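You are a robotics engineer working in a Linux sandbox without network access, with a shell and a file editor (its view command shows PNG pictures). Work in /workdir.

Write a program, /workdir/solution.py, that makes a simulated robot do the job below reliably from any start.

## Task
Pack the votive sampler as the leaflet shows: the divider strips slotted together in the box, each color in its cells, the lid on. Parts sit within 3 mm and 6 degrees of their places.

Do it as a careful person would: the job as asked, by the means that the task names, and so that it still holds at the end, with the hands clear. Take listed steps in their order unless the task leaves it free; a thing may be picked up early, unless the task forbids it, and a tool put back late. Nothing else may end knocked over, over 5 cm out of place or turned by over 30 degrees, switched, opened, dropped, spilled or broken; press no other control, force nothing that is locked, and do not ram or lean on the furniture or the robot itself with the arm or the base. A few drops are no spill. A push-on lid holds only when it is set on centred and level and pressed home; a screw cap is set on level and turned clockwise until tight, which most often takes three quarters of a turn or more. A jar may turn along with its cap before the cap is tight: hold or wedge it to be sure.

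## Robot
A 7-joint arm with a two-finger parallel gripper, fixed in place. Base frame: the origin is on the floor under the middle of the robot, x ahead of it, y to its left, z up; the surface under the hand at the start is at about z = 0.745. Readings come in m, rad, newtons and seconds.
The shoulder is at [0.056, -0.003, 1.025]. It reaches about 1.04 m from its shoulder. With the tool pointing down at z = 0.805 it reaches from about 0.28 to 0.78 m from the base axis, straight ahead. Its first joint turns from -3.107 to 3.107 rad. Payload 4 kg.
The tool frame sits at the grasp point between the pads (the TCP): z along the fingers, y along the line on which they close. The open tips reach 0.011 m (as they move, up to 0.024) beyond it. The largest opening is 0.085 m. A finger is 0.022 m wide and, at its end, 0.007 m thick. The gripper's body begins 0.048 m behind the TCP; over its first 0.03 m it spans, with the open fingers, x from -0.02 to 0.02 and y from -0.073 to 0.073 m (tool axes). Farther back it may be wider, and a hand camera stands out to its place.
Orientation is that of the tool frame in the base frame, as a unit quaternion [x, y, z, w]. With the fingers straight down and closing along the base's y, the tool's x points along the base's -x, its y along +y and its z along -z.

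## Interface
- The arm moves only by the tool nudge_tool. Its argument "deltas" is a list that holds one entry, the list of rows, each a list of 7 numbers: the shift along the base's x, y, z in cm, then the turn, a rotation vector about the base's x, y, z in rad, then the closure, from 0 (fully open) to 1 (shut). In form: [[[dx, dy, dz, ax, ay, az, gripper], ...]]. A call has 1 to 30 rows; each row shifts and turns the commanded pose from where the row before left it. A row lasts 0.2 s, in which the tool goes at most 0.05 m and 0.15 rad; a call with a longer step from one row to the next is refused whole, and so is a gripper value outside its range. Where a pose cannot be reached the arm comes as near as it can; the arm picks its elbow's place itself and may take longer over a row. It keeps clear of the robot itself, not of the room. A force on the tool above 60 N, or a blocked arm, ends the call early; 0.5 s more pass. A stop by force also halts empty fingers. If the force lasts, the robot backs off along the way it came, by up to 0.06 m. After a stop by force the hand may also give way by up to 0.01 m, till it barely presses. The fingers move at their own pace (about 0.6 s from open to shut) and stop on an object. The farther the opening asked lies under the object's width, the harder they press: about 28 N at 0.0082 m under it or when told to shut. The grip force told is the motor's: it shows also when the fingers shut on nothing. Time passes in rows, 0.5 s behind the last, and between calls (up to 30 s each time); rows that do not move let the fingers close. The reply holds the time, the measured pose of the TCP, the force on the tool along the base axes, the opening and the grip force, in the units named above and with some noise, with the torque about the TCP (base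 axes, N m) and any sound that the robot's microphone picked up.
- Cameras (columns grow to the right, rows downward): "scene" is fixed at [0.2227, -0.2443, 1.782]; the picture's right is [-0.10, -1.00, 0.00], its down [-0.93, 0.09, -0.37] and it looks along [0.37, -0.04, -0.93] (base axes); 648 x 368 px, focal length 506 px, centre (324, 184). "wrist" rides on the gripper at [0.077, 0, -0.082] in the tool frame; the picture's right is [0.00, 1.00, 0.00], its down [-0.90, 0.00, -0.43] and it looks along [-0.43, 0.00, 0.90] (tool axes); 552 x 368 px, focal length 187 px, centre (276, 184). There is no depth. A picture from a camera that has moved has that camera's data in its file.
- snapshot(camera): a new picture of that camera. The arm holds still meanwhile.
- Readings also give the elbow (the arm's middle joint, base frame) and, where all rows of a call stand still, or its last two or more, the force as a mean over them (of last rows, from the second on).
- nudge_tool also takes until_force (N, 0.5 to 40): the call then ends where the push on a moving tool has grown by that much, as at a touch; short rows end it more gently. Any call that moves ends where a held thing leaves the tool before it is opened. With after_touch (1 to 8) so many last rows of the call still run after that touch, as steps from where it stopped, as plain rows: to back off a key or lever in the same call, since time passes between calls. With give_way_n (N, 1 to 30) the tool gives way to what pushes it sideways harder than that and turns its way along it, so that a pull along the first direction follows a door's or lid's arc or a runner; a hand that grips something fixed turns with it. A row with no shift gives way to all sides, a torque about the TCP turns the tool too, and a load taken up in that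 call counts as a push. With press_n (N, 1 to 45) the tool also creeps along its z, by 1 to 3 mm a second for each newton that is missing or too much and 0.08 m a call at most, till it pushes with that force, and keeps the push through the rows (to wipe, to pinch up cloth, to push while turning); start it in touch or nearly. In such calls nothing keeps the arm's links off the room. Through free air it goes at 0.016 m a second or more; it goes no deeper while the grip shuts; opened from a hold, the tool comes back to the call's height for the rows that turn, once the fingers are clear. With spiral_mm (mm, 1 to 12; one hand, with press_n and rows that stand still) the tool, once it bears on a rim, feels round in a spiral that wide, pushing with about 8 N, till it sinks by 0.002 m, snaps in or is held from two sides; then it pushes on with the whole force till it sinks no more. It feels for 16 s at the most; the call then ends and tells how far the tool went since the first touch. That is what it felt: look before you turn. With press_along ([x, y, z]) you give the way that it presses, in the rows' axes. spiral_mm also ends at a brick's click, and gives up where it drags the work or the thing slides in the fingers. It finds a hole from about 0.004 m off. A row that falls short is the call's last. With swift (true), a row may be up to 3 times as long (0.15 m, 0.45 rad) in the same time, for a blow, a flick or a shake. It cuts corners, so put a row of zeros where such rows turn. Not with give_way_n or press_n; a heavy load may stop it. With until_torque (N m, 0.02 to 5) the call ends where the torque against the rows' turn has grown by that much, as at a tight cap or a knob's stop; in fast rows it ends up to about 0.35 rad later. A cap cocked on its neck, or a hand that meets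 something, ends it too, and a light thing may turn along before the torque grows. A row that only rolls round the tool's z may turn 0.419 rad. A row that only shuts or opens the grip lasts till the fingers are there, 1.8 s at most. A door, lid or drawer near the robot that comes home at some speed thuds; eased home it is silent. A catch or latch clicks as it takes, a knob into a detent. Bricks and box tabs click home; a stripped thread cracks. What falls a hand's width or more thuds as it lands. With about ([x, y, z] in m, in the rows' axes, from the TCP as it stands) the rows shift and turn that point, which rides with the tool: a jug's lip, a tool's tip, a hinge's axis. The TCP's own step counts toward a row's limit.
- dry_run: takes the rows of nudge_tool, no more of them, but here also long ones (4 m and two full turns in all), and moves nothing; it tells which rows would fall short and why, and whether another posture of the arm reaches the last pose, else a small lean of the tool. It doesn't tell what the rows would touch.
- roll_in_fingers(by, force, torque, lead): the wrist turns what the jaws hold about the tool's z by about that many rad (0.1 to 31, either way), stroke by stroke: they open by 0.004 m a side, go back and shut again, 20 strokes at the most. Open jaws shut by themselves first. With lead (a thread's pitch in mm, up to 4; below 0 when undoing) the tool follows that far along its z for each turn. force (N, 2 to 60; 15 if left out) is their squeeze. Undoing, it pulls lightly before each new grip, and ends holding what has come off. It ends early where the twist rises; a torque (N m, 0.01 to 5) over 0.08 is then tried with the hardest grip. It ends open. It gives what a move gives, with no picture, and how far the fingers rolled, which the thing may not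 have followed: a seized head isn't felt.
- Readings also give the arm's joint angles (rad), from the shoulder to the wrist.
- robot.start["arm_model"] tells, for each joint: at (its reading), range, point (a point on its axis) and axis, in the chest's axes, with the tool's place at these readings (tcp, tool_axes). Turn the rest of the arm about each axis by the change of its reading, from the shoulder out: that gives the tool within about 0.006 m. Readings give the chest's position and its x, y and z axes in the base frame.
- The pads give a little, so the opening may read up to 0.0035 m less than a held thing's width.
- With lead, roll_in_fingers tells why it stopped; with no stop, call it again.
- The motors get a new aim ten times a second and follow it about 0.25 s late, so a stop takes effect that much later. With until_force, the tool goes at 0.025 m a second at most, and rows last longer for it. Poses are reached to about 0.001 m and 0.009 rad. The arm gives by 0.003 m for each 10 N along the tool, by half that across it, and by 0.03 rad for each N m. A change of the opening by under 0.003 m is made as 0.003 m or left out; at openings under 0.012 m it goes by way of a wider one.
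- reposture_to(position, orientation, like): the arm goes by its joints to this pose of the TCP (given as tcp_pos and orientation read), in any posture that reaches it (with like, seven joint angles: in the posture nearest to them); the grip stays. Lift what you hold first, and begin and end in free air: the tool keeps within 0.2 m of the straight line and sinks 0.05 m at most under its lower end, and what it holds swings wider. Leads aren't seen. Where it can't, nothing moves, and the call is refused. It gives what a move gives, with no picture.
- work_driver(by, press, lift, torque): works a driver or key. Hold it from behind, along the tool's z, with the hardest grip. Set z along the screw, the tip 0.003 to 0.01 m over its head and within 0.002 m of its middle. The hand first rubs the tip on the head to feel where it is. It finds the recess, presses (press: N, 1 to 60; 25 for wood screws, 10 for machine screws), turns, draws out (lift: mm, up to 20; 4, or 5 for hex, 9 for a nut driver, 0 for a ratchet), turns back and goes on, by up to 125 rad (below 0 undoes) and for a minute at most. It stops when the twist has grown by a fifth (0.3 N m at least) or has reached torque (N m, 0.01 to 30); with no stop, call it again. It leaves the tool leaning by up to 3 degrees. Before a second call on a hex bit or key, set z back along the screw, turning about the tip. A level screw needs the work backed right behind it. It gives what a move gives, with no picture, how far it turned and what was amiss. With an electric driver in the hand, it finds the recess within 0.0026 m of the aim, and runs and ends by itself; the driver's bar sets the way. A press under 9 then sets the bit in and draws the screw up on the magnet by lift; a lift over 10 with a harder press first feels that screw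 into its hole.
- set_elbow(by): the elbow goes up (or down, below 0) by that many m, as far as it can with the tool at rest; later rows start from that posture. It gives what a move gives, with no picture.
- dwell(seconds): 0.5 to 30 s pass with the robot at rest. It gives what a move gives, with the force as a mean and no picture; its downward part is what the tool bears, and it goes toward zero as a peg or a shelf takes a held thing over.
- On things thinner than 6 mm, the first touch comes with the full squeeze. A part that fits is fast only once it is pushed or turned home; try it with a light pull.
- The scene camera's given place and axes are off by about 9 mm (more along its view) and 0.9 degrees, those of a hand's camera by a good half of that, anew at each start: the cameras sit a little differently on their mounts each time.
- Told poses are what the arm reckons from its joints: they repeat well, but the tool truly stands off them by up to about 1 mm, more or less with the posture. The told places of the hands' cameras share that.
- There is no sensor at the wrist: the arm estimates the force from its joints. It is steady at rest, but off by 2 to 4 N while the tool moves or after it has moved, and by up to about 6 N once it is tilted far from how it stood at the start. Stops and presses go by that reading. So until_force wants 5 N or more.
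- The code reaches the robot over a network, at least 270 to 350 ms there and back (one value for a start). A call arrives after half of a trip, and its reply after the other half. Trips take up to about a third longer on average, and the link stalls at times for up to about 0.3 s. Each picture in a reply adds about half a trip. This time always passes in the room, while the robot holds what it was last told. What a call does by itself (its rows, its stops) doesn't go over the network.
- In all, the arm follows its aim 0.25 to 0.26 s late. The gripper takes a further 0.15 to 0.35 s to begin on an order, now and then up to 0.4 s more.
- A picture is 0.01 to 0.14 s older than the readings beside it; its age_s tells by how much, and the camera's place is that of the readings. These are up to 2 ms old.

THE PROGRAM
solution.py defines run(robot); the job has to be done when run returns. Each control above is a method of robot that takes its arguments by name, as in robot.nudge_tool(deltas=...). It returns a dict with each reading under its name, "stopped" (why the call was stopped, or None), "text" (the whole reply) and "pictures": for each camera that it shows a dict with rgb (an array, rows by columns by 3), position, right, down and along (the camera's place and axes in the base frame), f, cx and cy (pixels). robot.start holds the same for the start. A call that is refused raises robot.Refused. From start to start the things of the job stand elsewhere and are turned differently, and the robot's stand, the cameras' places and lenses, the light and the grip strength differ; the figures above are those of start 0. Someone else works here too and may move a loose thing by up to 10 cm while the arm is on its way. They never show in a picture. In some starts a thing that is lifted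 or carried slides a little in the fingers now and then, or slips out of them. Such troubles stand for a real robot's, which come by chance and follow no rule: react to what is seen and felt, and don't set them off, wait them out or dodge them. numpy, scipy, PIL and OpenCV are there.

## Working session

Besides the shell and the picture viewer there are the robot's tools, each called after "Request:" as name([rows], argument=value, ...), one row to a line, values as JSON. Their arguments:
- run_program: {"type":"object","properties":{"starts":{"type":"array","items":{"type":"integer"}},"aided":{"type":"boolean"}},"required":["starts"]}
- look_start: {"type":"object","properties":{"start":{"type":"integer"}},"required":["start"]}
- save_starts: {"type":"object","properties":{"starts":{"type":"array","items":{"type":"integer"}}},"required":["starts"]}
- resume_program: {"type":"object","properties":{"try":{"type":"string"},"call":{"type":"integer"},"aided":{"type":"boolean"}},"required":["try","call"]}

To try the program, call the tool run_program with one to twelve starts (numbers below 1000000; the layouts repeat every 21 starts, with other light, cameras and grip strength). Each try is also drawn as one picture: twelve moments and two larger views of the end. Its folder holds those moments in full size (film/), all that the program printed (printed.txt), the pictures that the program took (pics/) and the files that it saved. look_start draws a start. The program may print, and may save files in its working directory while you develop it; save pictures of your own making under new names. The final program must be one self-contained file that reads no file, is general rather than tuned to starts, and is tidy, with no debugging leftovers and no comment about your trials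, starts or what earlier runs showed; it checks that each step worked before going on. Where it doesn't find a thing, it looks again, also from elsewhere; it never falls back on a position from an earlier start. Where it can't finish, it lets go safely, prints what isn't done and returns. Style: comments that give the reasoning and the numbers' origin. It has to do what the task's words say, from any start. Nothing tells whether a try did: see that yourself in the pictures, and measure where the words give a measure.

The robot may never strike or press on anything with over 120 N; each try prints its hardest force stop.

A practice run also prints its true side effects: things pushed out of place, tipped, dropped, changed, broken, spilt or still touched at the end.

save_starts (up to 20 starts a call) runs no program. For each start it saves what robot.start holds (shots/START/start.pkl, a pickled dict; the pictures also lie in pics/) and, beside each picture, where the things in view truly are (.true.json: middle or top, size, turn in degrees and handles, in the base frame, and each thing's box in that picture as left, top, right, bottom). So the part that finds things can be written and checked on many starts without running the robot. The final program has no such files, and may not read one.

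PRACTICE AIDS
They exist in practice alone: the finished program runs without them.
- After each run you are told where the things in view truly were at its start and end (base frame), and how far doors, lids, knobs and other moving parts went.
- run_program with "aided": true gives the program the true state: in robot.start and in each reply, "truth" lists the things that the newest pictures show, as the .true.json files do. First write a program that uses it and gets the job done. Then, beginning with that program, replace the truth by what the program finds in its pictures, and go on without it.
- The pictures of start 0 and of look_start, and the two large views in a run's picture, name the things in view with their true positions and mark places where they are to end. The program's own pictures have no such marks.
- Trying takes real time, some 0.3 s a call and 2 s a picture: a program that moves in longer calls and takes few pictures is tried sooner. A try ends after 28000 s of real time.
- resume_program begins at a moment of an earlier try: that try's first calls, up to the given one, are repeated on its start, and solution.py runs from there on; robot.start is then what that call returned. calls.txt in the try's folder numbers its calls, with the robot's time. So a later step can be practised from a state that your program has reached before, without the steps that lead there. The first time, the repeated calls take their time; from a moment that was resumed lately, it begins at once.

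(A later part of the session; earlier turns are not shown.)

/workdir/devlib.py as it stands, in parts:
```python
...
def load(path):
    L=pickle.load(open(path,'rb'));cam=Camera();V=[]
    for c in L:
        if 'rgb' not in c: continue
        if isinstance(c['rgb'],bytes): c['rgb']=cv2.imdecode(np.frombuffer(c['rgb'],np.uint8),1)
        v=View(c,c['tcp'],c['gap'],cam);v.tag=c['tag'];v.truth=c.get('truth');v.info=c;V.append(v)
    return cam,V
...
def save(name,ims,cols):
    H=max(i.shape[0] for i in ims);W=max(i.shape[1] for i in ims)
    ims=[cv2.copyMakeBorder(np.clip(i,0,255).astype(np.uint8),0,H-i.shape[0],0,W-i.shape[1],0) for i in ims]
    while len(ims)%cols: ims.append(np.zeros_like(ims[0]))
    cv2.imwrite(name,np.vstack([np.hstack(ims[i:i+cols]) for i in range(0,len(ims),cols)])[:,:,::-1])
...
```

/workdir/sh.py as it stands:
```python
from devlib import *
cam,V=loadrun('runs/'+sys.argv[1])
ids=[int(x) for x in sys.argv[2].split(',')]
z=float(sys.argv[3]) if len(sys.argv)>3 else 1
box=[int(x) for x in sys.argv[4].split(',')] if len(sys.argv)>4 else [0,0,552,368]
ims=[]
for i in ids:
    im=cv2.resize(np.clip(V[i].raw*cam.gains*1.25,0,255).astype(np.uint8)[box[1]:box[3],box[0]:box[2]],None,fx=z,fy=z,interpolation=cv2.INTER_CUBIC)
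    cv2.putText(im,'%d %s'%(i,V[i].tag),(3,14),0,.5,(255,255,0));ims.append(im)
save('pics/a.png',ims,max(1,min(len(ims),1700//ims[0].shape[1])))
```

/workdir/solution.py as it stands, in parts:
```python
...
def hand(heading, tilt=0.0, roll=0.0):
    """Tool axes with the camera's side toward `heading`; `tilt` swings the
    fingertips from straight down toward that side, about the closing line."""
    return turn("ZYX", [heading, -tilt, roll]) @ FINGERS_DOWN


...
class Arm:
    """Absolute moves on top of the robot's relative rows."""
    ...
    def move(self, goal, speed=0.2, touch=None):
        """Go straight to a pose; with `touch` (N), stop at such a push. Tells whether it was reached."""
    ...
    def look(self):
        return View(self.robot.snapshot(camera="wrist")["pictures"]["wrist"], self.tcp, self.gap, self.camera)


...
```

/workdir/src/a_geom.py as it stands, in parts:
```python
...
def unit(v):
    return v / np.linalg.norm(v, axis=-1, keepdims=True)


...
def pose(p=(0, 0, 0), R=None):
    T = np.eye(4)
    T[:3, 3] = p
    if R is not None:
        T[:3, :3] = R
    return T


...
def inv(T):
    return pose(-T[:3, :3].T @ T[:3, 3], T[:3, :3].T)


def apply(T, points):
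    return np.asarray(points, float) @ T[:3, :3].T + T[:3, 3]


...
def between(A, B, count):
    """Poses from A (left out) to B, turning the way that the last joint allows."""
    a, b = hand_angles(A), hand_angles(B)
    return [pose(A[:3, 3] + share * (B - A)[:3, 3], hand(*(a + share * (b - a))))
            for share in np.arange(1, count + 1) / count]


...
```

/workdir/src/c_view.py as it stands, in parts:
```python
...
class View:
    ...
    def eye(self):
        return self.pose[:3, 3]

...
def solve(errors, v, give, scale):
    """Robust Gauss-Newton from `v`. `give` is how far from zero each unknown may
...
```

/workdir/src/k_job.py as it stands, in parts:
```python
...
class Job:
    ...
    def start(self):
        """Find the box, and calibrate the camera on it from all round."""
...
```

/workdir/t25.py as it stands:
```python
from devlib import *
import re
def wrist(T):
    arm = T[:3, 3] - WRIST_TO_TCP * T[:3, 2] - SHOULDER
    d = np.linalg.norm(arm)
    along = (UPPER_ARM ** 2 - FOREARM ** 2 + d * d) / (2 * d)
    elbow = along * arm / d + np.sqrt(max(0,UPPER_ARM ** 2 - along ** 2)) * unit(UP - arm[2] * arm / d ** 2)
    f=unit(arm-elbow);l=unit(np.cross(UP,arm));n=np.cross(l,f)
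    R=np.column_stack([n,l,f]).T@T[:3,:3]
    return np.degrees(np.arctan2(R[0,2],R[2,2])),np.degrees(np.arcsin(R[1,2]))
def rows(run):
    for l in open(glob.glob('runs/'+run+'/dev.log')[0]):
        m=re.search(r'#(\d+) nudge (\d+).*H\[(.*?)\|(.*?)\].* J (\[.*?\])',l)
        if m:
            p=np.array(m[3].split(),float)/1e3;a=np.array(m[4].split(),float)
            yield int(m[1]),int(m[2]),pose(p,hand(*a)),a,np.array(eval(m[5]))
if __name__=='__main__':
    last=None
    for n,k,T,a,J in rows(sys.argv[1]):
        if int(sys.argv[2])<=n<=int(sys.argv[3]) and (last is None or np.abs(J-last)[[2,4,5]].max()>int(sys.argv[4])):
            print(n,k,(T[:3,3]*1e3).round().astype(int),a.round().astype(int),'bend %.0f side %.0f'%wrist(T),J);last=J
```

View /workdir/runs/014_start16/film.png

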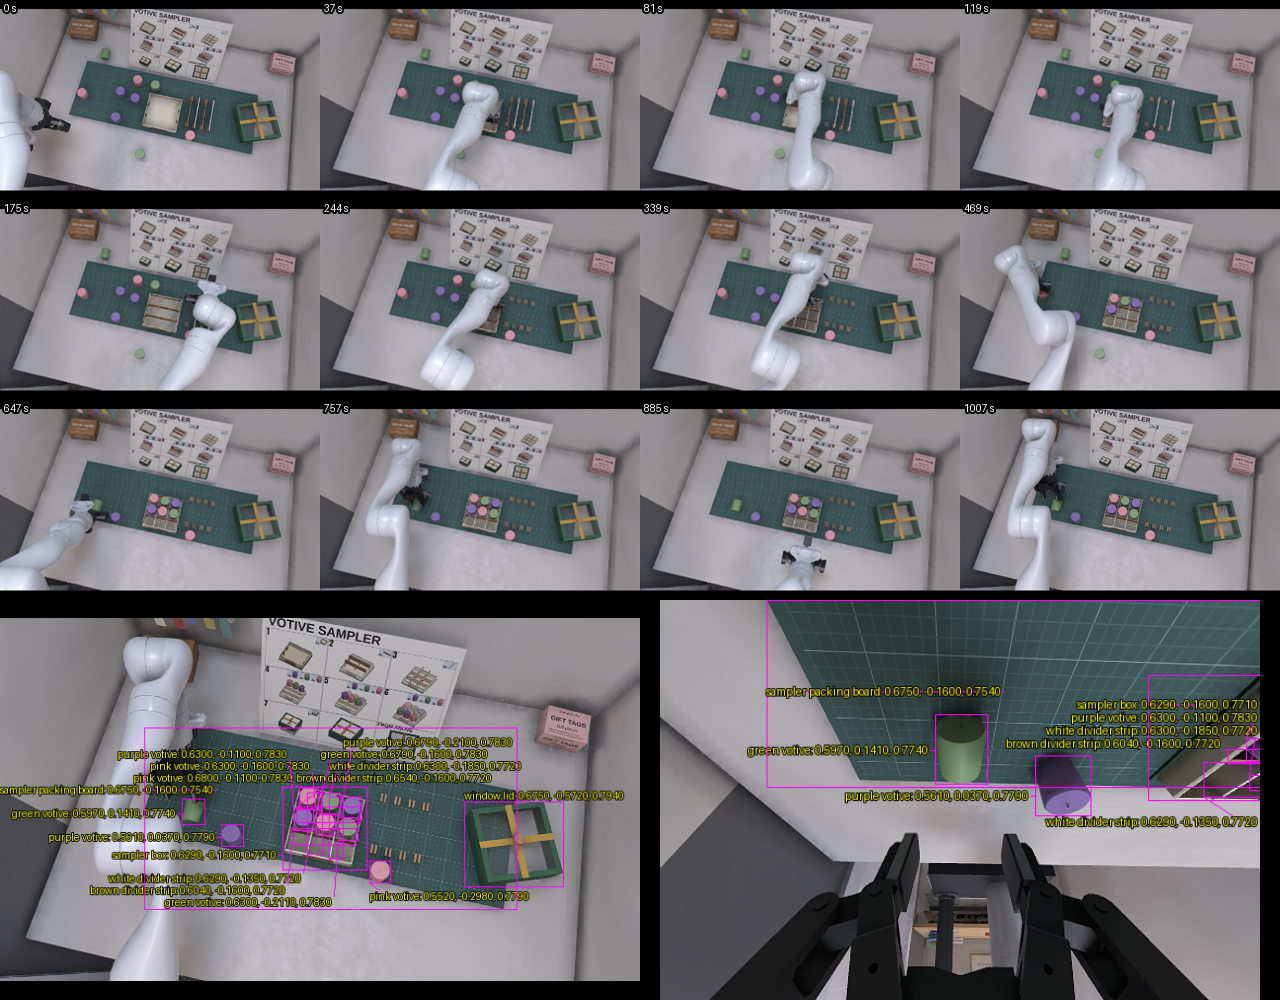

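```bash
cd /workdir && cat > iksim.py <<'E'
from t25 import *
M=pickle.load(open('shots/0/start.pkl','rb'))['arm_model']
AT=np.array(M['at']);PT=np.array(M['point'])+[0,0,1.025];AX=unit(np.array(M['axis']));RG=np.array(M['range'])
T0=pose(np.array(M['tcp'])+[0,0,1.025],Rotation.from_matrix(np.array(M['tool_axes']).T).as_matrix())
def fk(q):
    T=np.eye(4);P=[];A=[]
    for k in range(7):
        P.append(apply(T,PT[k]));A.append(T[:3,:3]@AX[k])
        R=Rotation.from_rotvec(AX[k]*(q[k]-AT[k])).as_matrix();T=T@pose(PT[k]-R@PT[k],R)
    T=T@T0;P=np.array(P);A=np.array(A)
    return T,np.vstack([np.cross(A,T[:3,3]-P).T,A.T]),P
def ik(q,G,lam=0.02,rw=1,null=0,rest=None,it=6):
    q=q.copy()
    for _ in range(it):
        T,J,P=fk(q);e=np.r_[G[:3,3]-T[:3,3],rw*Rotation.from_matrix(G[:3,:3]@T[:3,:3].T).as_rotvec()];J=J*np.r_[1,1,1,rw,rw,rw][:,None]
        Jp=J.T@np.linalg.inv(J@J.T+lam**2*np.eye(6));dq=Jp@e
        if null:dq+=(np.eye(7)-np.linalg.pinv(J)@J)@(null*(rest-q))
        q=np.clip(q+dq,RG[:,0],RG[:,1])
    return q
def follow(q,A,B,n,**k):
    for G in between(A,B,n):q=ik(q,G,**k)
    return q
if __name__=='__main__':
    R=list(rows(sys.argv[1]))
    for (n0,_,A,_,J0),(n,k,B,a,J) in zip(R,R[1:]):
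        if np.abs(J-J0)[[2,4]].max()>12 and n<int(sys.argv[2]):
            q=follow(np.radians(J0),A,B,2*k)
            print(n,k,a.round().astype(int),'b%.0f s%.0f'%wrist(B),J0[[0,2,4,5]],'->',J[[0,2,4,5]],np.degrees(q).round().astype(int)[[0,2,4,5]])
E
python iksim.py 014_start16 350 | head -70
```

```text
2 26 [ 0 25  0] b38 s8 [-19 -63  20  86] -> [-38 -21  -8  39] [-39 -23  -7  39]
7 14 [ 0 25  0] b33 s-6 [-58 -16  -8  60] -> [ 8 -6 14 34] [ 8 -7 15 34]
9 7 [ 0 25  0] b18 s9 [ 8 -6 14 34] -> [-39 -22   5  18] [-38 -20   3  18]
13 13 [100  25   0] b94 s19 [-37 -19   6  10] -> [-42 -53  28  95] [-42 -54  29  95]
15 4 [100   0   0] b66 s0 [-42 -53  28  95] -> [-39 -48  41  74] [-39 -46  40  73]
17 13 [0 0 0] b57 s0 [-39 -48  41  74] -> [-32 -25  20  59] [-32 -26  21  59]
19 13 [-100    0    0] b62 s-0 [-32 -25  20  59] -> [-11   1  -1  62] [-11   1  -1  62]
21 4 [-100   25    0] b64 s-24 [-11   1  -1  62] -> [10 13 16 64] [10 14 15 64]
23 13 [ 0 25  0] b19 s9 [10 13 16 64] -> [-51 -39  34  22] [-50 -39  34  22]
25 4 [-26  25   0] b19 s0 [-51 -40  34  22] -> [-37 -18  33  22] [-38 -19  34  22]
30 6 [0 3 0] b65 s1 [-37 -18  33  21] -> [-37 -32  30  69] [-37 -33  30  69]
35 12 [90  3  0] b66 s3 [-37 -34  29  72] -> [-35 -52  43  75] [-35 -52  42  75]
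43 14 [11 35  0] b1 s24 [-37 -51  44  73] -> [-59 -39  24   3] [-59 -39  24   3]
47 8 [-31  15   0] b40 s-0 [-59 -39  24   3] -> [-35  -9  10  40] [-36  -9  10  40]
55 12 [90  3  0] b61 s3 [-36 -18  15  78] -> [-36 -39  29  66] [-36 -39  29  66]
64 15 [10 35  0] b-4 s25 [-37 -37  30  62] -> [-64 -39  -2  -2] [-64 -39  -2  -2]
72 3 [ 0 25  0] b35 s9 [-69 -45  -4  12] -> [-40 -23   0  35] [-40 -23   0  35]
76 14 [ 0 25  0] b33 s-6 [-61 -23  -2  60] -> [  5 -12  18  34] [  4 -12  19  34]
78 4 [ 0 10  0] b49 s-1 [  5 -12  18  34] -> [ -6 -15   4  49] [ -7 -15   4  49]
80 7 [ 0 25  0] b41 s-19 [ -6 -15   4  49] -> [ 32 -24  37  48] [ 34 -21  36  48]
84 13 [ 0 25  0] b51 s14 [  8 -23  32  47] -> [-52 -38  17  52] [-52 -39  18  52]
90 8 [-28  15   0] b38 s0 [-63 -38  21  -2] -> [-32  -6   6  38] [-32  -6   6  38]
109 12 [82 -5  0] b58 s-5 [-21 -14  12  53] -> [-30 -31  31  63] [-31 -32  32  63]
115 17 [-33  15   0] b42 s0 [-30 -31  31  64] -> [-36  -5   5  42] [-36  -5   5  42]
136 11 [77 -5  0] b59 s-5 [-25 -13  11  54] -> [-33 -28  29  64] [-34 -30  30  64]
139 14 [-2 25  0] b21 s0 [-33 -28  29  64] -> [-4 -5  8 21] [-4 -4  7 21]
143 16 [94 -5  0] b77 s-5 [-4 -5  8 21] -> [ -9 -28  30  80] [-10 -28  30  80]
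148 13 [0 0 0] b81 s-0 [ -9 -27  30  80] -> [ -5 -16  15  82] [ -5 -15  14  82]
168 7 [-8 25  0] b21 s0 [-14 -10   9  68] -> [-16 -13  23  23] [-17 -13  23  23]
171 16 [87 -5  0] b77 s-5 [-16 -13  23  23] -> [-19 -38  39  82] [-20 -39  40  82]
176 14 [-15   0   0] b80 s0 [-19 -39  39  82] -> [-14 -25  23  82] [-15 -26  24  82]
193 10 [ 4 25  0] b12 s-1 [-23 -23  20  72] -> [-10 -21  48  18] [ -9 -20  47  17]
198 16 [100  -5   0] b65 s-5 [-11 -22  47  19] -> [-18 -57  53  79] [-18 -57  53  79]
203 14 [0 0 0] b66 s-0 [-18 -57  53  79] -> [-12 -39  35  71] [-12 -40  36  71]
220 9 [-2 25  0] b11 s-0 [-29 -32  28  77] -> [-21 -27  58  19] [-21 -26  57  19]
225 16 [94 -5  0] b62 s-5 [-21 -27  57  19] -> [-28 -62  57  80] [-28 -62  56  80]
230 13 [0 0 0] b63 s-0 [-28 -62  57  80] -> [-22 -47  41  72] [-22 -47  41  72]
247 11 [21 25  0] b12 s-0 [-30 -40  34  67] -> [ -6 -40  68  28] [ -5 -40  68  27]
251 16 [116  -5   0] b64 s-5 [ -6 -40  68  28] -> [ -5 -68  62  84] [ -5 -67  61  83]
256 14 [15  0  0] b65 s0 [ -5 -68  62  84] -> [ -1 -55  49  76] [  0 -53  47  76]
277 2 [-18  35   0] b21 s-0 [-45 -52  30  82] -> [ -4  17 -11  21] [-65 -60  47  29]
278 10 [-76  15   0] b27 s-15 [ -4  17 -11  21] -> [ 44  52 -19  28] [37 42 -6 26]
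283 23 [84 -5  0] b37 s-5 [ 43  51 -19  28] -> [-21  -8  14  38] [-21  -7  13  38]
288 13 [-15   0   0] b35 s0 [-21  -8  14  38] -> [ -5  16 -13  36] [ -5  15 -12  36]
306 11 [12 25  0] b38 s-0 [ -9  23 -20  66] -> [ 16   9 -12  38] [ 16   9 -12  38]
309 4 [14 55  0] b-33 s-0 [ 17   9 -12  38] -> [  8  -9  -6 -33] [  7 -10  -7 -33]
313 5 [ 5 32  0] b31 s-5 [  8  -9  -6 -33] -> [ 21  17 -16  32] [ 23  21 -22  32]
331 3 [15 25  0] b6 s-0 [ 33  18 -17   0] -> [16  2 -8  6] [16  2 -8  6]
347 14 [-19  65   3] b-51 s-47 [ 14   7 -10  97] -> [ 71  45 -38 -35] [ 73  49 -33 -33]
349 14 [  0 -23   0] b97 s5 [ 68  41 -41 -38] -> [ 14   9 -12  97] [ 15  12 -14  97]
```

```bash
cd /workdir && cat src/[a-j]*.py > solution.py && cat >> solution.py <<'E'
def run(robot):
    import pickle
    arm=Arm(robot);L=[]
    arm.move(pose([0.5,-0.2,1.05],hand(0,20)))
    for p,h,t in (([0.5,0,1.1],90,55),([0.55,-0.1,1.2],100,70),([0.5,0.1,1.1],150,25),([0.55,0.0,1.1],0,-30),([0.5,-0.15,1.1],-100,55)):
        arm.move(pose([0.55,0,1.05],hand(0,0)))
        arm.move(pose(p,hand(h,t)));print(np.degrees(arm.reply['joint angles']).round(),arm.reply['stopped'])
        v=arm.look();L.append((v.raw,v.told,v.f))
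    pickle.dump(L,open('room.pkl','wb'))
E
```

```text
(no output)
```

Request:
run_program(starts=[16], aided=true)

```text
start 16: the program ran to its end; ended at 52 s after 16 calls; force stops 0; side effects: none; picture: runs/015_start16/film.png
truly, at the start (base frame, m): brown divider strip middle [0.665, -0.278, 0.768], turned 0.0 degrees; white divider strip middle [0.665, -0.311, 0.768], turned 0.0 degrees; brown divider strip middle [0.665, -0.344, 0.768], turned 0.0 degrees; white divider strip middle [0.665, -0.377, 0.768], turned 0.0 degrees; pink votive middle [0.552, -0.298, 0.779], turned -83.0 degrees; pink votive middle [0.754, -0.015, 0.779], turned 61.0 degrees; pink votive middle [0.638, 0.217, 0.779], turned 109.0 degrees; green votive middle [0.429, -0.104, 0.77], turned -163.0 degrees; green votive middle [0.746, -0.1, 0.779], turned 177.0 degrees; green votive middle [0.863, 0.179, 0.765], turned -99.0 degrees; purple votive middle [0.561, 0.037, 0.779], turned 124.0 degrees; purple votive middle [0.665, -0.025, 0.779], turned -90.0 degrees; purple votive middle [0.682, 0.048, 0.779], turned -72.0 degrees; window lid middle [0.675, -0.572, 0.794], turned 109.0 degrees
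truly, at the end (base frame, m): brown divider strip middle [0.665, -0.278, 0.768], turned 0.0 degrees; white divider strip middle [0.665, -0.311, 0.768], turned 0.0 degrees; brown divider strip middle [0.665, -0.344, 0.768], turned 0.0 degrees; white divider strip middle [0.665, -0.377, 0.768], turned 0.0 degrees; pink votive middle [0.552, -0.298, 0.779], turned -83.0 degrees; pink votive middle [0.754, -0.015, 0.779], turned 61.0 degrees; green votive middle [0.429, -0.104, 0.77], turned -163.0 degrees; green votive middle [0.746, -0.1, 0.779], turned 177.0 degrees; green votive middle [0.863, 0.179, 0.765], turned -99.0 degrees; purple votive middle [0.561, 0.037, 0.779], turned 124.0 degrees; purple votive middle [0.665, -0.025, 0.779], turned -90.0 degrees; purple votive middle [0.682, 0.048, 0.779], turned -72.0 degrees; window lid middle [0.675, -0.572, 0.794], turned 109.0 degrees; sampler box middle [0.63, -0.16, 0.771], turned -90.0 degrees; sampler packing board middle [0.675, -0.16, 0.754], turned -90.0 degrees
[-57.  39. -49.  79. -25.  87. 106.] None
[-50.  64. -78.  31.  -6. 117.  83.] None
[-21.  51. -77.  52.  27. 116. 111.] None
[ -4.  43. -13.  40.   8. 117.  -4.] None
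[  17.   29.    9.   83.   47.   91. -117.] None
```

```bash
cd /workdir && python - <<'E'
from devlib import *
L=pickle.load(open(sorted(glob.glob('runs/*/room.pkl'))[-1],'rb'))
save('pics/a.png',[r*1.3 for r,T,f in L],3)
E
```

```text
(no output)
```

View /workdir/pics/a.png

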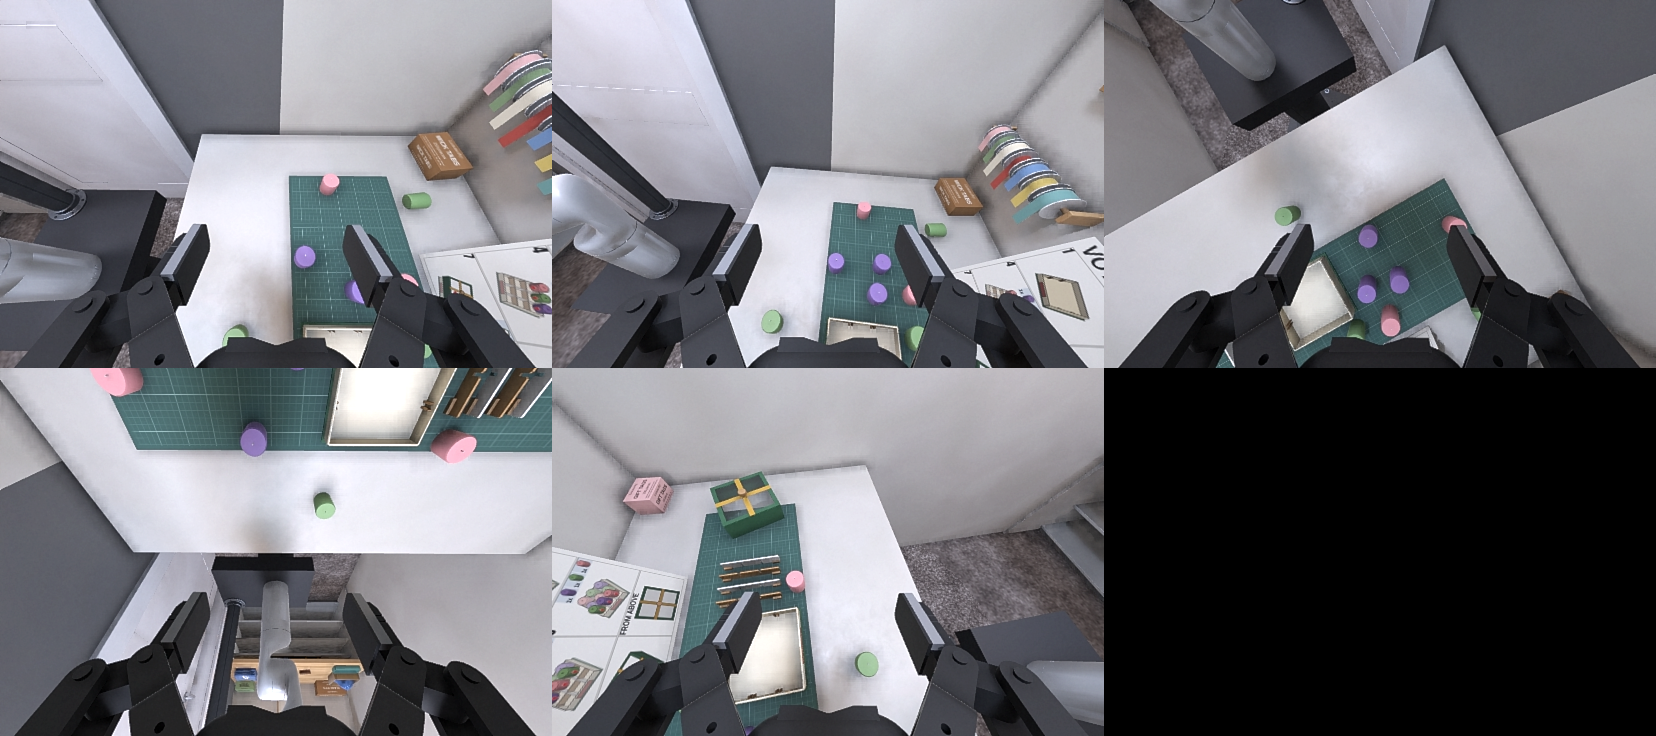

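```bash
cd /workdir && python - <<'E'
from devlib import *
L=pickle.load(open(sorted(glob.glob('runs/*/room.pkl'))[-1],'rb'))
def ray(i,u,v):
    r,T,f=L[i];return T[:3,3],T[:3,:3]@[(u-276)/f,(v-184)/f,1]
def lev(i,u,v,z):
    o,d=ray(i,u,v);return np.round(o+d*(z-o[2])/d[2],3)
print('table left',lev(0,203,135,.745),lev(0,400,136,.745),lev(2,1444-1104,46,.745),'board left',lev(0,290,177,.754),lev(0,386,177,.754))
print('table right',lev(4,865-552,466-368,.745),'board right',lev(4,795-552,505-368,.754))
print('door foot',lev(0,165,192,0),lev(0,190,192,0))
def tri(a,b):
    A=0;B=0
    for o,d in (a,b):
        d=unit(d);P=np.eye(3)-np.outer(d,d);A=A+P;B=B+P@o
    return np.round(np.linalg.solve(A,B),3)
print('ribbon',tri(ray(0,484,95),ray(1,978-552,147)),tri(ray(0,535,165),ray(1,1014-552,220)))
E
grep -h -B6 "strip_sits = False" runs/014_start1[369]/dev.log | grep -E "look|fit|nudge" | cut -c1-150 | head -20;  python sh.py 014_start13 13,14 1.5
```

```text
table left [0.255 0.423 0.745] [0.908 0.421 0.745] [0.253 0.423 0.745] board left [0.538 0.255 0.754] [0.811 0.256 0.754]
table right [ 0.251 -0.736  0.745] board right [ 0.534 -0.572  0.754]
door foot [-0.304  0.585  0.   ] [-0.124  0.586  0.   ]
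ribbon [0.946 0.347 0.956] [0.992 0.169 0.902]
    #68 nudge 1  t=127.8 H[528.9 -182.7 823.7|9.5 34.8 0.3] F [-0.8  1.8 -0.3] M [-0.05  0.06 -0.17] gap 85.1 0.1 J [-63, 43, -39, 121, -3, -2, 51] 
    #69 nudge 1  t=128.8 H[528.9 -182.7 823.7|9.5 34.8 0.3] F [-0.8  1.8 -0.3] M [-0.03  0.05 -0.19] gap 85.1 0.0 J [-63, 43, -39, 121, -3, -2, 51] 
    #70 look v14 look_at
    < fit (v14) T[629.0 -160.4 787.1|-0.2 0.0 0.0] box_marks = (T[628.7 -160.3 787.1|0.1 0.0 0.0],1)
    < fit (v14) T[603.7 -160.3 785.1|90.1 0.0 0.0] f = (T[601.4 -160.3 785.1|90.1 0.0 0.0],0.8)
  #90 nudge 6  t=176.8 H[527.3 -182.2 823.3|9.6 35.2 -0.1] F [1.7 0.3 1.4] M [0.01 0.16 0.19] gap 85.1 0.0 J [-62, 42, -37, 122, 22, -3, 26] 
  #91 nudge 1  t=177.8 H[527.8 -182.6 823.5|9.5 35.0 -0.1] F [1.6 0.3 1.4] M [0.02 0.15 0.19] gap 85.1 0.0 J [-62, 42, -37, 122, 22, -3, 26] 
  #92 look v22 look_at
  < fit (v22) T[628.2 -160.0 787.1|0.1 0.0 0.0] box_marks = (T[628.5 -160.3 787.1|0.1 0.0 0.0],1)
  < fit (v22) T[603.5 -160.3 785.1|90.1 0.0 0.0] f = (T[601.2 -160.3 785.1|90.0 0.0 0.0],0.775)
  #115 nudge 2  t=230.6 H[429.6 -210.9 977.5|-0.2 24.7 0.2] F [ 0.1  2.1 -0.6] M [-0.13  0.18 -0.07] gap 85.1 0.1 J [-97, 23, -72, 115, 17, 36, 18] 
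  #116 nudge 5  t=232.6 H[527.6 -182.6 823.7|9.6 34.8 0.3] F [1.  0.9 0.5] M [-0.05  0.02  0.19] gap 85.1 0.1 J [-63, 42, -38, 121, 34, -2, 14] 
  #117 look v32 look_at
  < fit (v32) T[628.3 -160.3 787.1|0.1 0.0 0.0] box_marks = (T[628.4 -160.4 787.1|0.1 0.0 0.0],1)
  < fit (v32) T[603.4 -160.4 785.1|90.1 0.0 0.0] f = (T[601.2 -160.4 785.1|89.9 0.0 0.0],0.775)
    #65 nudge 1  t=129.8 H[528.8 -182.2 823.0|9.6 35.0 0.3] F [ 1.3 -0.1  1.2] M [-0.15  0.27  0.18] gap 85.1 0.0 J [-64, 43, -39, 121, -2, -2, 50] 
    #66 nudge 1  t=130.8 H[528.5 -181.6 824.3|9.9 35.0 -0.3] F [1.5 0.1 0.8] M [-0.11  0.23  0.11] gap 85.1 0.0 J [-63, 43, -39, 122, -2, -2, 50] 
    #67 look v14 look_at
    < fit (v14) T[628.7 -159.4 787.3|-0.0 0.0 0.0] box_marks = (T[628.7 -159.3 787.3|0.0 0.0 0.0],1)
    < fit (v14) T[603.7 -159.3 785.3|90.0 0.0 0.0] f = (T[601.2 -159.3 785.3|89.8 0.0 0.0],0.825)
```

View /workdir/pics/a.png

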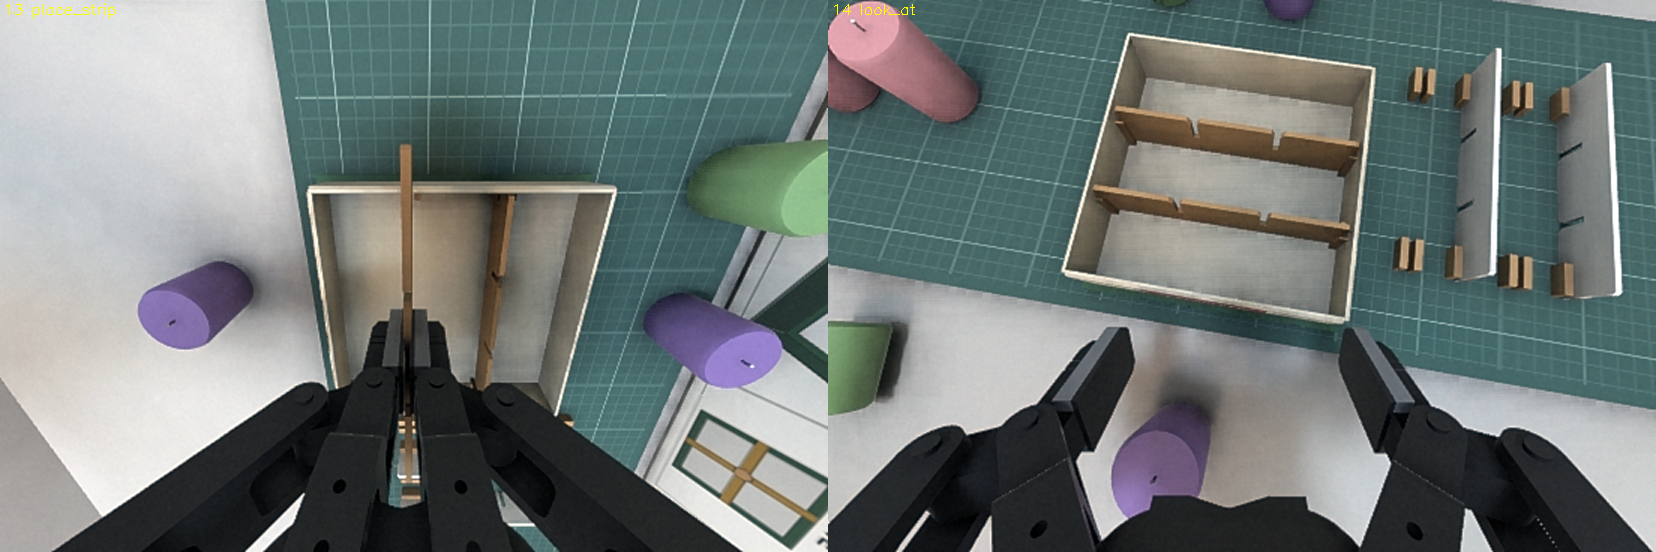

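```bash
cd /workdir && ls && wc -l src/* && cat build.sh && cat src/a_geom.py src/b_arm.py
```

```text
__pycache__
at.sh
ba0.py
ba1.py
base.py
build.sh
dev_collect.py
dev_tail.py
devlib.py
h0.npy
h1.npy
iksim.py
lg.sh
m2.py
meas.py
mont.py
o1.npy
pics
runs
sh.py
shots
show.py
slides.py
solution.py
solution_dev_010.py
src
src_v0
src_v1
src_v2
start0
survey.py
t1.py
t10.py
t11.py
t12.py
t13.py
t14.py
t15.py
t16.py
t17.py
t18.py
t19.py
t2.py
t20.py
t21.py
t22.py
t23.py
t24.py
t25.py
t26.py
t27.py
t3.py
t4.py
t5.py
t6.py
t7.py
t8.py
t9.py
util.py
  179 src/a_geom.py
   68 src/b_arm.py
  206 src/c_view.py
   68 src/d_box.py
   87 src/e_strip.py
  114 src/f_votive.py
   40 src/g_lid.py
   62 src/h_site.py
   70 src/i_scene.py
  109 src/j_plan.py
  476 src/k_job.py
 1479 total
#!/bin/bash
cd /workdir
if [ "$1" = final ]; then cat src/*.py > solution.py; else cat src/*.py $2 dev_tail.py > solution.py; fi
python -m py_compile solution.py && wc -l solution.py
"""Pack the votive sampler: four divider strips, nine votives, the lid.

Everything is located with the wrist camera, whose seat on the gripper is
calibrated on the box at the outset. Lengths are in metres and angles in
degrees unless a name says otherwise; a pose is a 4 x 4 matrix.
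"""
from contextlib import suppress
from functools import lru_cache, partial
from itertools import product

import cv2
import numpy as np
from scipy.spatial.transform import Rotation

MM = 1e-3
UP = np.array([0.0, 0.0, 1.0])

# The leaflet, for a box whose label faces the robot: the brown strips run
# parallel to the label, the white ones across; then the votives go in row by
# row from the back, each row listed from left to right.
LEAFLET = (("pink", "green", "purple"),
           ("purple", "pink", "green"),
           ("green", "purple", "pink"))

# Sizes of the kit, measured in rectified close-ups. The box's frame lies in the
# middle of its rim, with x away from the robot and z up.
RIM_Z = 0.788                 # only a first guess: the calibration measures it
FLOOR, BOARD, TABLE = -30 * MM, -34 * MM, -43 * MM    # heights under the rim
BOX_IN, BOX_TOP, BOX_OUT = 73.5 * MM, 75 * MM, 76.5 * MM   # half widths: inside, flat of the rim, outside
RIM_BEVEL = 3.5 * MM          # depth of the chamfer round the outside of the rim
PITCH = 50 * MM               # from cell to cell, and from divider to divider
STRIP_HALF, STRIP_THICK, STRIP_HIGH = 73 * MM, 3 * MM, 28 * MM
R_FOOT, R_TOP, VOTIVE_HIGH, WICK = 19.9 * MM, 21 * MM, 47.3 * MM, 8 * MM
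LID_HALF, WINDOW_HALF, RIBBON_HALF = 80.5 * MM, 68.5 * MM, 7.2 * MM
LID_HIGH, KNOB_HIGH, KNOB_R = 60 * MM, 20 * MM, 11 * MM

# The arm, from its joint model.
SHOULDER = np.array([0.06, 0.0, 1.025])
UPPER_ARM, FOREARM, WRIST_TO_TCP = 0.421, 0.314, 0.3095
FULL_GAP = 85 * MM
CAMERA_SEAT = np.array([0.077, 0.0, -0.082])
FINGERS_DOWN = np.diag([1.0, -1.0, -1.0])


class Retry(Exception):
    """A step did not work: the job looks again and repeats it."""


# ---------------------------------------------------------------- geometry

def unit(v):
    return v / np.linalg.norm(v, axis=-1, keepdims=True)


def wrap(angle, period=360.0):
    return (angle + period / 2) % period - period / 2


def pose(p=(0, 0, 0), R=None):
    T = np.eye(4)
    T[:3, 3] = p
    if R is not None:
        T[:3, :3] = R
    return T


def turn(axis, angle):
    return Rotation.from_euler(axis, angle, degrees=True).as_matrix()


def twist(v):
    """The pose made of a shift v[:3] and a rotation vector v[3:] (rad)."""
    return pose(v[:3], Rotation.from_rotvec(v[3:6]).as_matrix())


def inv(T):
    return pose(-T[:3, :3].T @ T[:3, 3], T[:3, :3].T)


def apply(T, points):
    return np.asarray(points, float) @ T[:3, :3].T + T[:3, 3]


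def shifted(T, d):
    return pose(T[:3, 3] + d, T[:3, :3])


def at_height(T, z):
    return shifted(T, (z - T[2, 3]) * UP)


def misfit(A, B):
    """Distance and angle between two poses."""
    angle = Rotation.from_matrix(A[:3, :3].T @ B[:3, :3]).magnitude()
    return np.linalg.norm(A[:3, 3] - B[:3, 3]), np.degrees(angle)


def blend(A, B, share):
    """The pose that lies `share` of the way from A to B."""
    step = inv(A) @ B
    return A @ twist(share * np.r_[step[:3, 3], Rotation.from_matrix(step[:3, :3]).as_rotvec()])


def bearing(v):
    return np.degrees(np.arctan2(v[1], v[0]))


def lean(axis):
    """Angle of a direction from the vertical."""
    return np.degrees(np.arccos(np.clip(axis[2], -1, 1)))


def hand(heading, tilt=0.0, roll=0.0):
    """Tool axes with the camera's side toward `heading`; `tilt` swings the
    fingertips from straight down toward that side, about the closing line."""
    return turn("ZYX", [heading, -tilt, roll]) @ FINGERS_DOWN


def hand_angles(T):
    """The inverse of hand(). The last joint's stop lies where the camera faces
    the robot, so the heading is counted from the direction away from it."""
    R = T[:3, :3] @ FINGERS_DOWN
    outward = bearing(T[:3, 3] - SHOULDER)
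    return np.array([outward + wrap(bearing(R[:, 0]) - outward), 90 - lean(R[:, 0]), bearing(R[2, :0:-1])])


def between(A, B, count):
    """Poses from A (left out) to B, turning the way that the last joint allows."""
    a, b = hand_angles(A), hand_angles(B)
    return [pose(A[:3, 3] + share * (B - A)[:3, 3], hand(*(a + share * (b - a))))
            for share in np.arange(1, count + 1) / count]


def reachable(T, slack=0.0):
    """Whether the arm takes this pose, elbow up, well inside its joint ranges."""
    arm = T[:3, 3] - WRIST_TO_TCP * T[:3, 2] - SHOULDER
    d = np.linalg.norm(arm)
    # Folded, the arm spans 0.25 m; stretched, 0.735 m.
    if not 0.31 - slack < d < 0.715 + slack or np.hypot(*arm[:2]) < 0.26 - slack:
        return False
    along = (UPPER_ARM ** 2 - FOREARM ** 2 + d * d) / (2 * d)
    elbow = along * arm / d + np.sqrt(UPPER_ARM ** 2 - along ** 2) * unit(UP - arm[2] * arm / d ** 2)
    bend = np.degrees(np.arccos(np.clip(unit(arm - elbow) @ T[:3, 2], -1, 1)))
    return bend < 105 and abs(hand_angles(T)[0] - bearing(T[:3, 3] - SHOULDER)) < 140


def tip_reach(gap):
    """How far the fingertips stand beyond the TCP; they swing on 57 mm links."""
    return 24 * MM - 57 * MM * (1 - np.sqrt(1 - ((gap / 2 - 5 * MM) / (57 * MM)) ** 2))


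def gripper_parts(gap):
    """Fingers and linkages as prisms in the tool frame: (half width in x, outline in y, z)."""
    a, tip = gap / 2, tip_reach(gap)
    knuckle = tip - 37.5 * MM
    finger = [(a, tip), (a + 7 * MM, tip), (a + 14 * MM, knuckle), (a, knuckle)]
    linkage = [(a + MM, knuckle), (a + 15 * MM, knuckle), (a + 31 * MM, tip - 55 * MM),
               (62 * MM + a / 4, -78 * MM), (5 * MM, -78 * MM)]
    return [(width, np.array(outline) * [side, 1])
            for side in (1, -1) for width, outline in ((11 * MM, finger), (18 * MM, linkage))]


@lru_cache
def hand_shape(gap):
    """The hand as balls (x, y, z, radius) in the tool frame; on the fingers they shrink to points."""
    balls = [(0, 0, -0.085, 0.038)] + [(0, 0, z, 0.048) for z in np.arange(-0.12, -0.33, -0.03)]
    balls += [(0.085, y, -0.097, 0.024) for y in (-0.03, 0, 0.03)] + [(0.05, 0, -0.11, 0.03)]      # the camera
    for width, outline in gripper_parts(gap):
        for a, b in zip(outline, np.roll(outline, -1, 0)):
            edge = np.linspace(a, b, int(np.linalg.norm(b - a) / (7 * MM)) + 1, endpoint=False)
            balls += [(x, y, z, 0) for x in np.linspace(-width, width, 5) for y, z in edge]
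    return np.array(balls)


def camera_at(eye, heading, tilt):
    """The tool pose that puts the wrist camera at `eye`."""
    R = hand(heading, tilt)
    return pose(eye - R @ CAMERA_SEAT, R)


# --------------------------------------------------------------------- arm

class Arm:
    """Absolute moves on top of the robot's relative rows."""

    def __init__(self, robot):
        self.robot = robot
        self.camera = Camera()
        self.closure = 0.0
        self.read(robot.start)
        self.aim = self.tcp         # where the robot is believed to be commanded

    def read(self, reply):
        self.reply = reply
        self.tcp = pose(reply["tcp_pos"], Rotation.from_quat(reply["orientation"]).as_matrix())
        self.gap = reply["finger_gap"]

    def move(self, goal, speed=0.2, touch=None):
        """Go straight to a pose; with `touch` (N), stop at such a push. Tells whether it was reached."""
        # A row lasts 0.2 s and may turn by 8.6 degrees.
        count = max(misfit(self.aim, goal)[0] / (0.2 * speed), np.abs(hand_angles(goal) - hand_angles(self.aim)).sum() / 8)
        path = [self.aim] + between(self.aim, goal, int(count) + 1)
        rows = [[*map(float, (B - A)[:3, 3] * 100), *map(float, Rotation.from_matrix(B[:3, :3] @ A[:3, :3].T).as_rotvec()),
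                 self.closure] for A, B in zip(path, path[1:])]
        options = {"until_force": touch} if touch else {}
        for k in range(0, len(rows), 30):
            self.read(self.robot.nudge_tool(deltas=[rows[k:k + 30]], **options))
            if self.reply["stopped"]:
                self.aim = self.tcp
                return False
        off, turned = misfit(self.tcp, goal)
        # Friction leaves up to a millimetre; more means that the command has ended elsewhere.
        self.aim = self.tcp if off > 1.5 * MM or turned > 1 else blend(goal, self.tcp, 0.2)
        return off < 5 * MM and turned < 2.5

    def settle(self, goal):
        """Go to a pose in free air, and once more if it was missed by more than friction explains."""
        for _ in range(2):
            arrived = self.move(goal, speed=0.1)
            if misfit(self.tcp, goal)[0] < 0.7 * MM:
                break
            self.aim = blend(self.aim, self.tcp, 0.5)
        return arrived

    def grip(self, gap):
        """Drive the fingers to an opening (0 shuts them hard); tells where they stopped."""
        self.closure = float(np.clip(1 - gap / FULL_GAP, 0, 1))
        self.read(self.robot.nudge_tool(deltas=[[[0, 0, 0, 0, 0, 0, self.closure]] * 2]))
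        return self.gap

    def untwist(self, spot):
        """Over many moves the elbow drifts to the side, and near its straight position the wrist may turn
        over; joints then run into their stops. If so, take the plain posture again, in free air at `spot`."""
        joints = np.degrees(self.reply["joint angles"])
        if abs(joints[2]) > 45 or abs(joints[4]) > 100:
            self.move(at_height(self.aim, spot[2]))
            self.move(pose(spot, self.aim[:3, :3]))
            # With the wrist nearly straight, turning it back hardly swings the tool.
            outward = bearing(spot - SHOULDER)
            self.read(self.robot.reposture_to(position=spot.tolist(),
                                              orientation=Rotation.from_matrix(hand(outward, 35)).as_quat().tolist(),
                                              like=[float(np.radians(-outward)), 0.1, 0, 2.1, 0, 0.3, 0]))
            self.aim = self.tcp

    def look(self):
        return View(self.robot.snapshot(camera="wrist")["pictures"]["wrist"], self.tcp, self.gap, self.camera)
```

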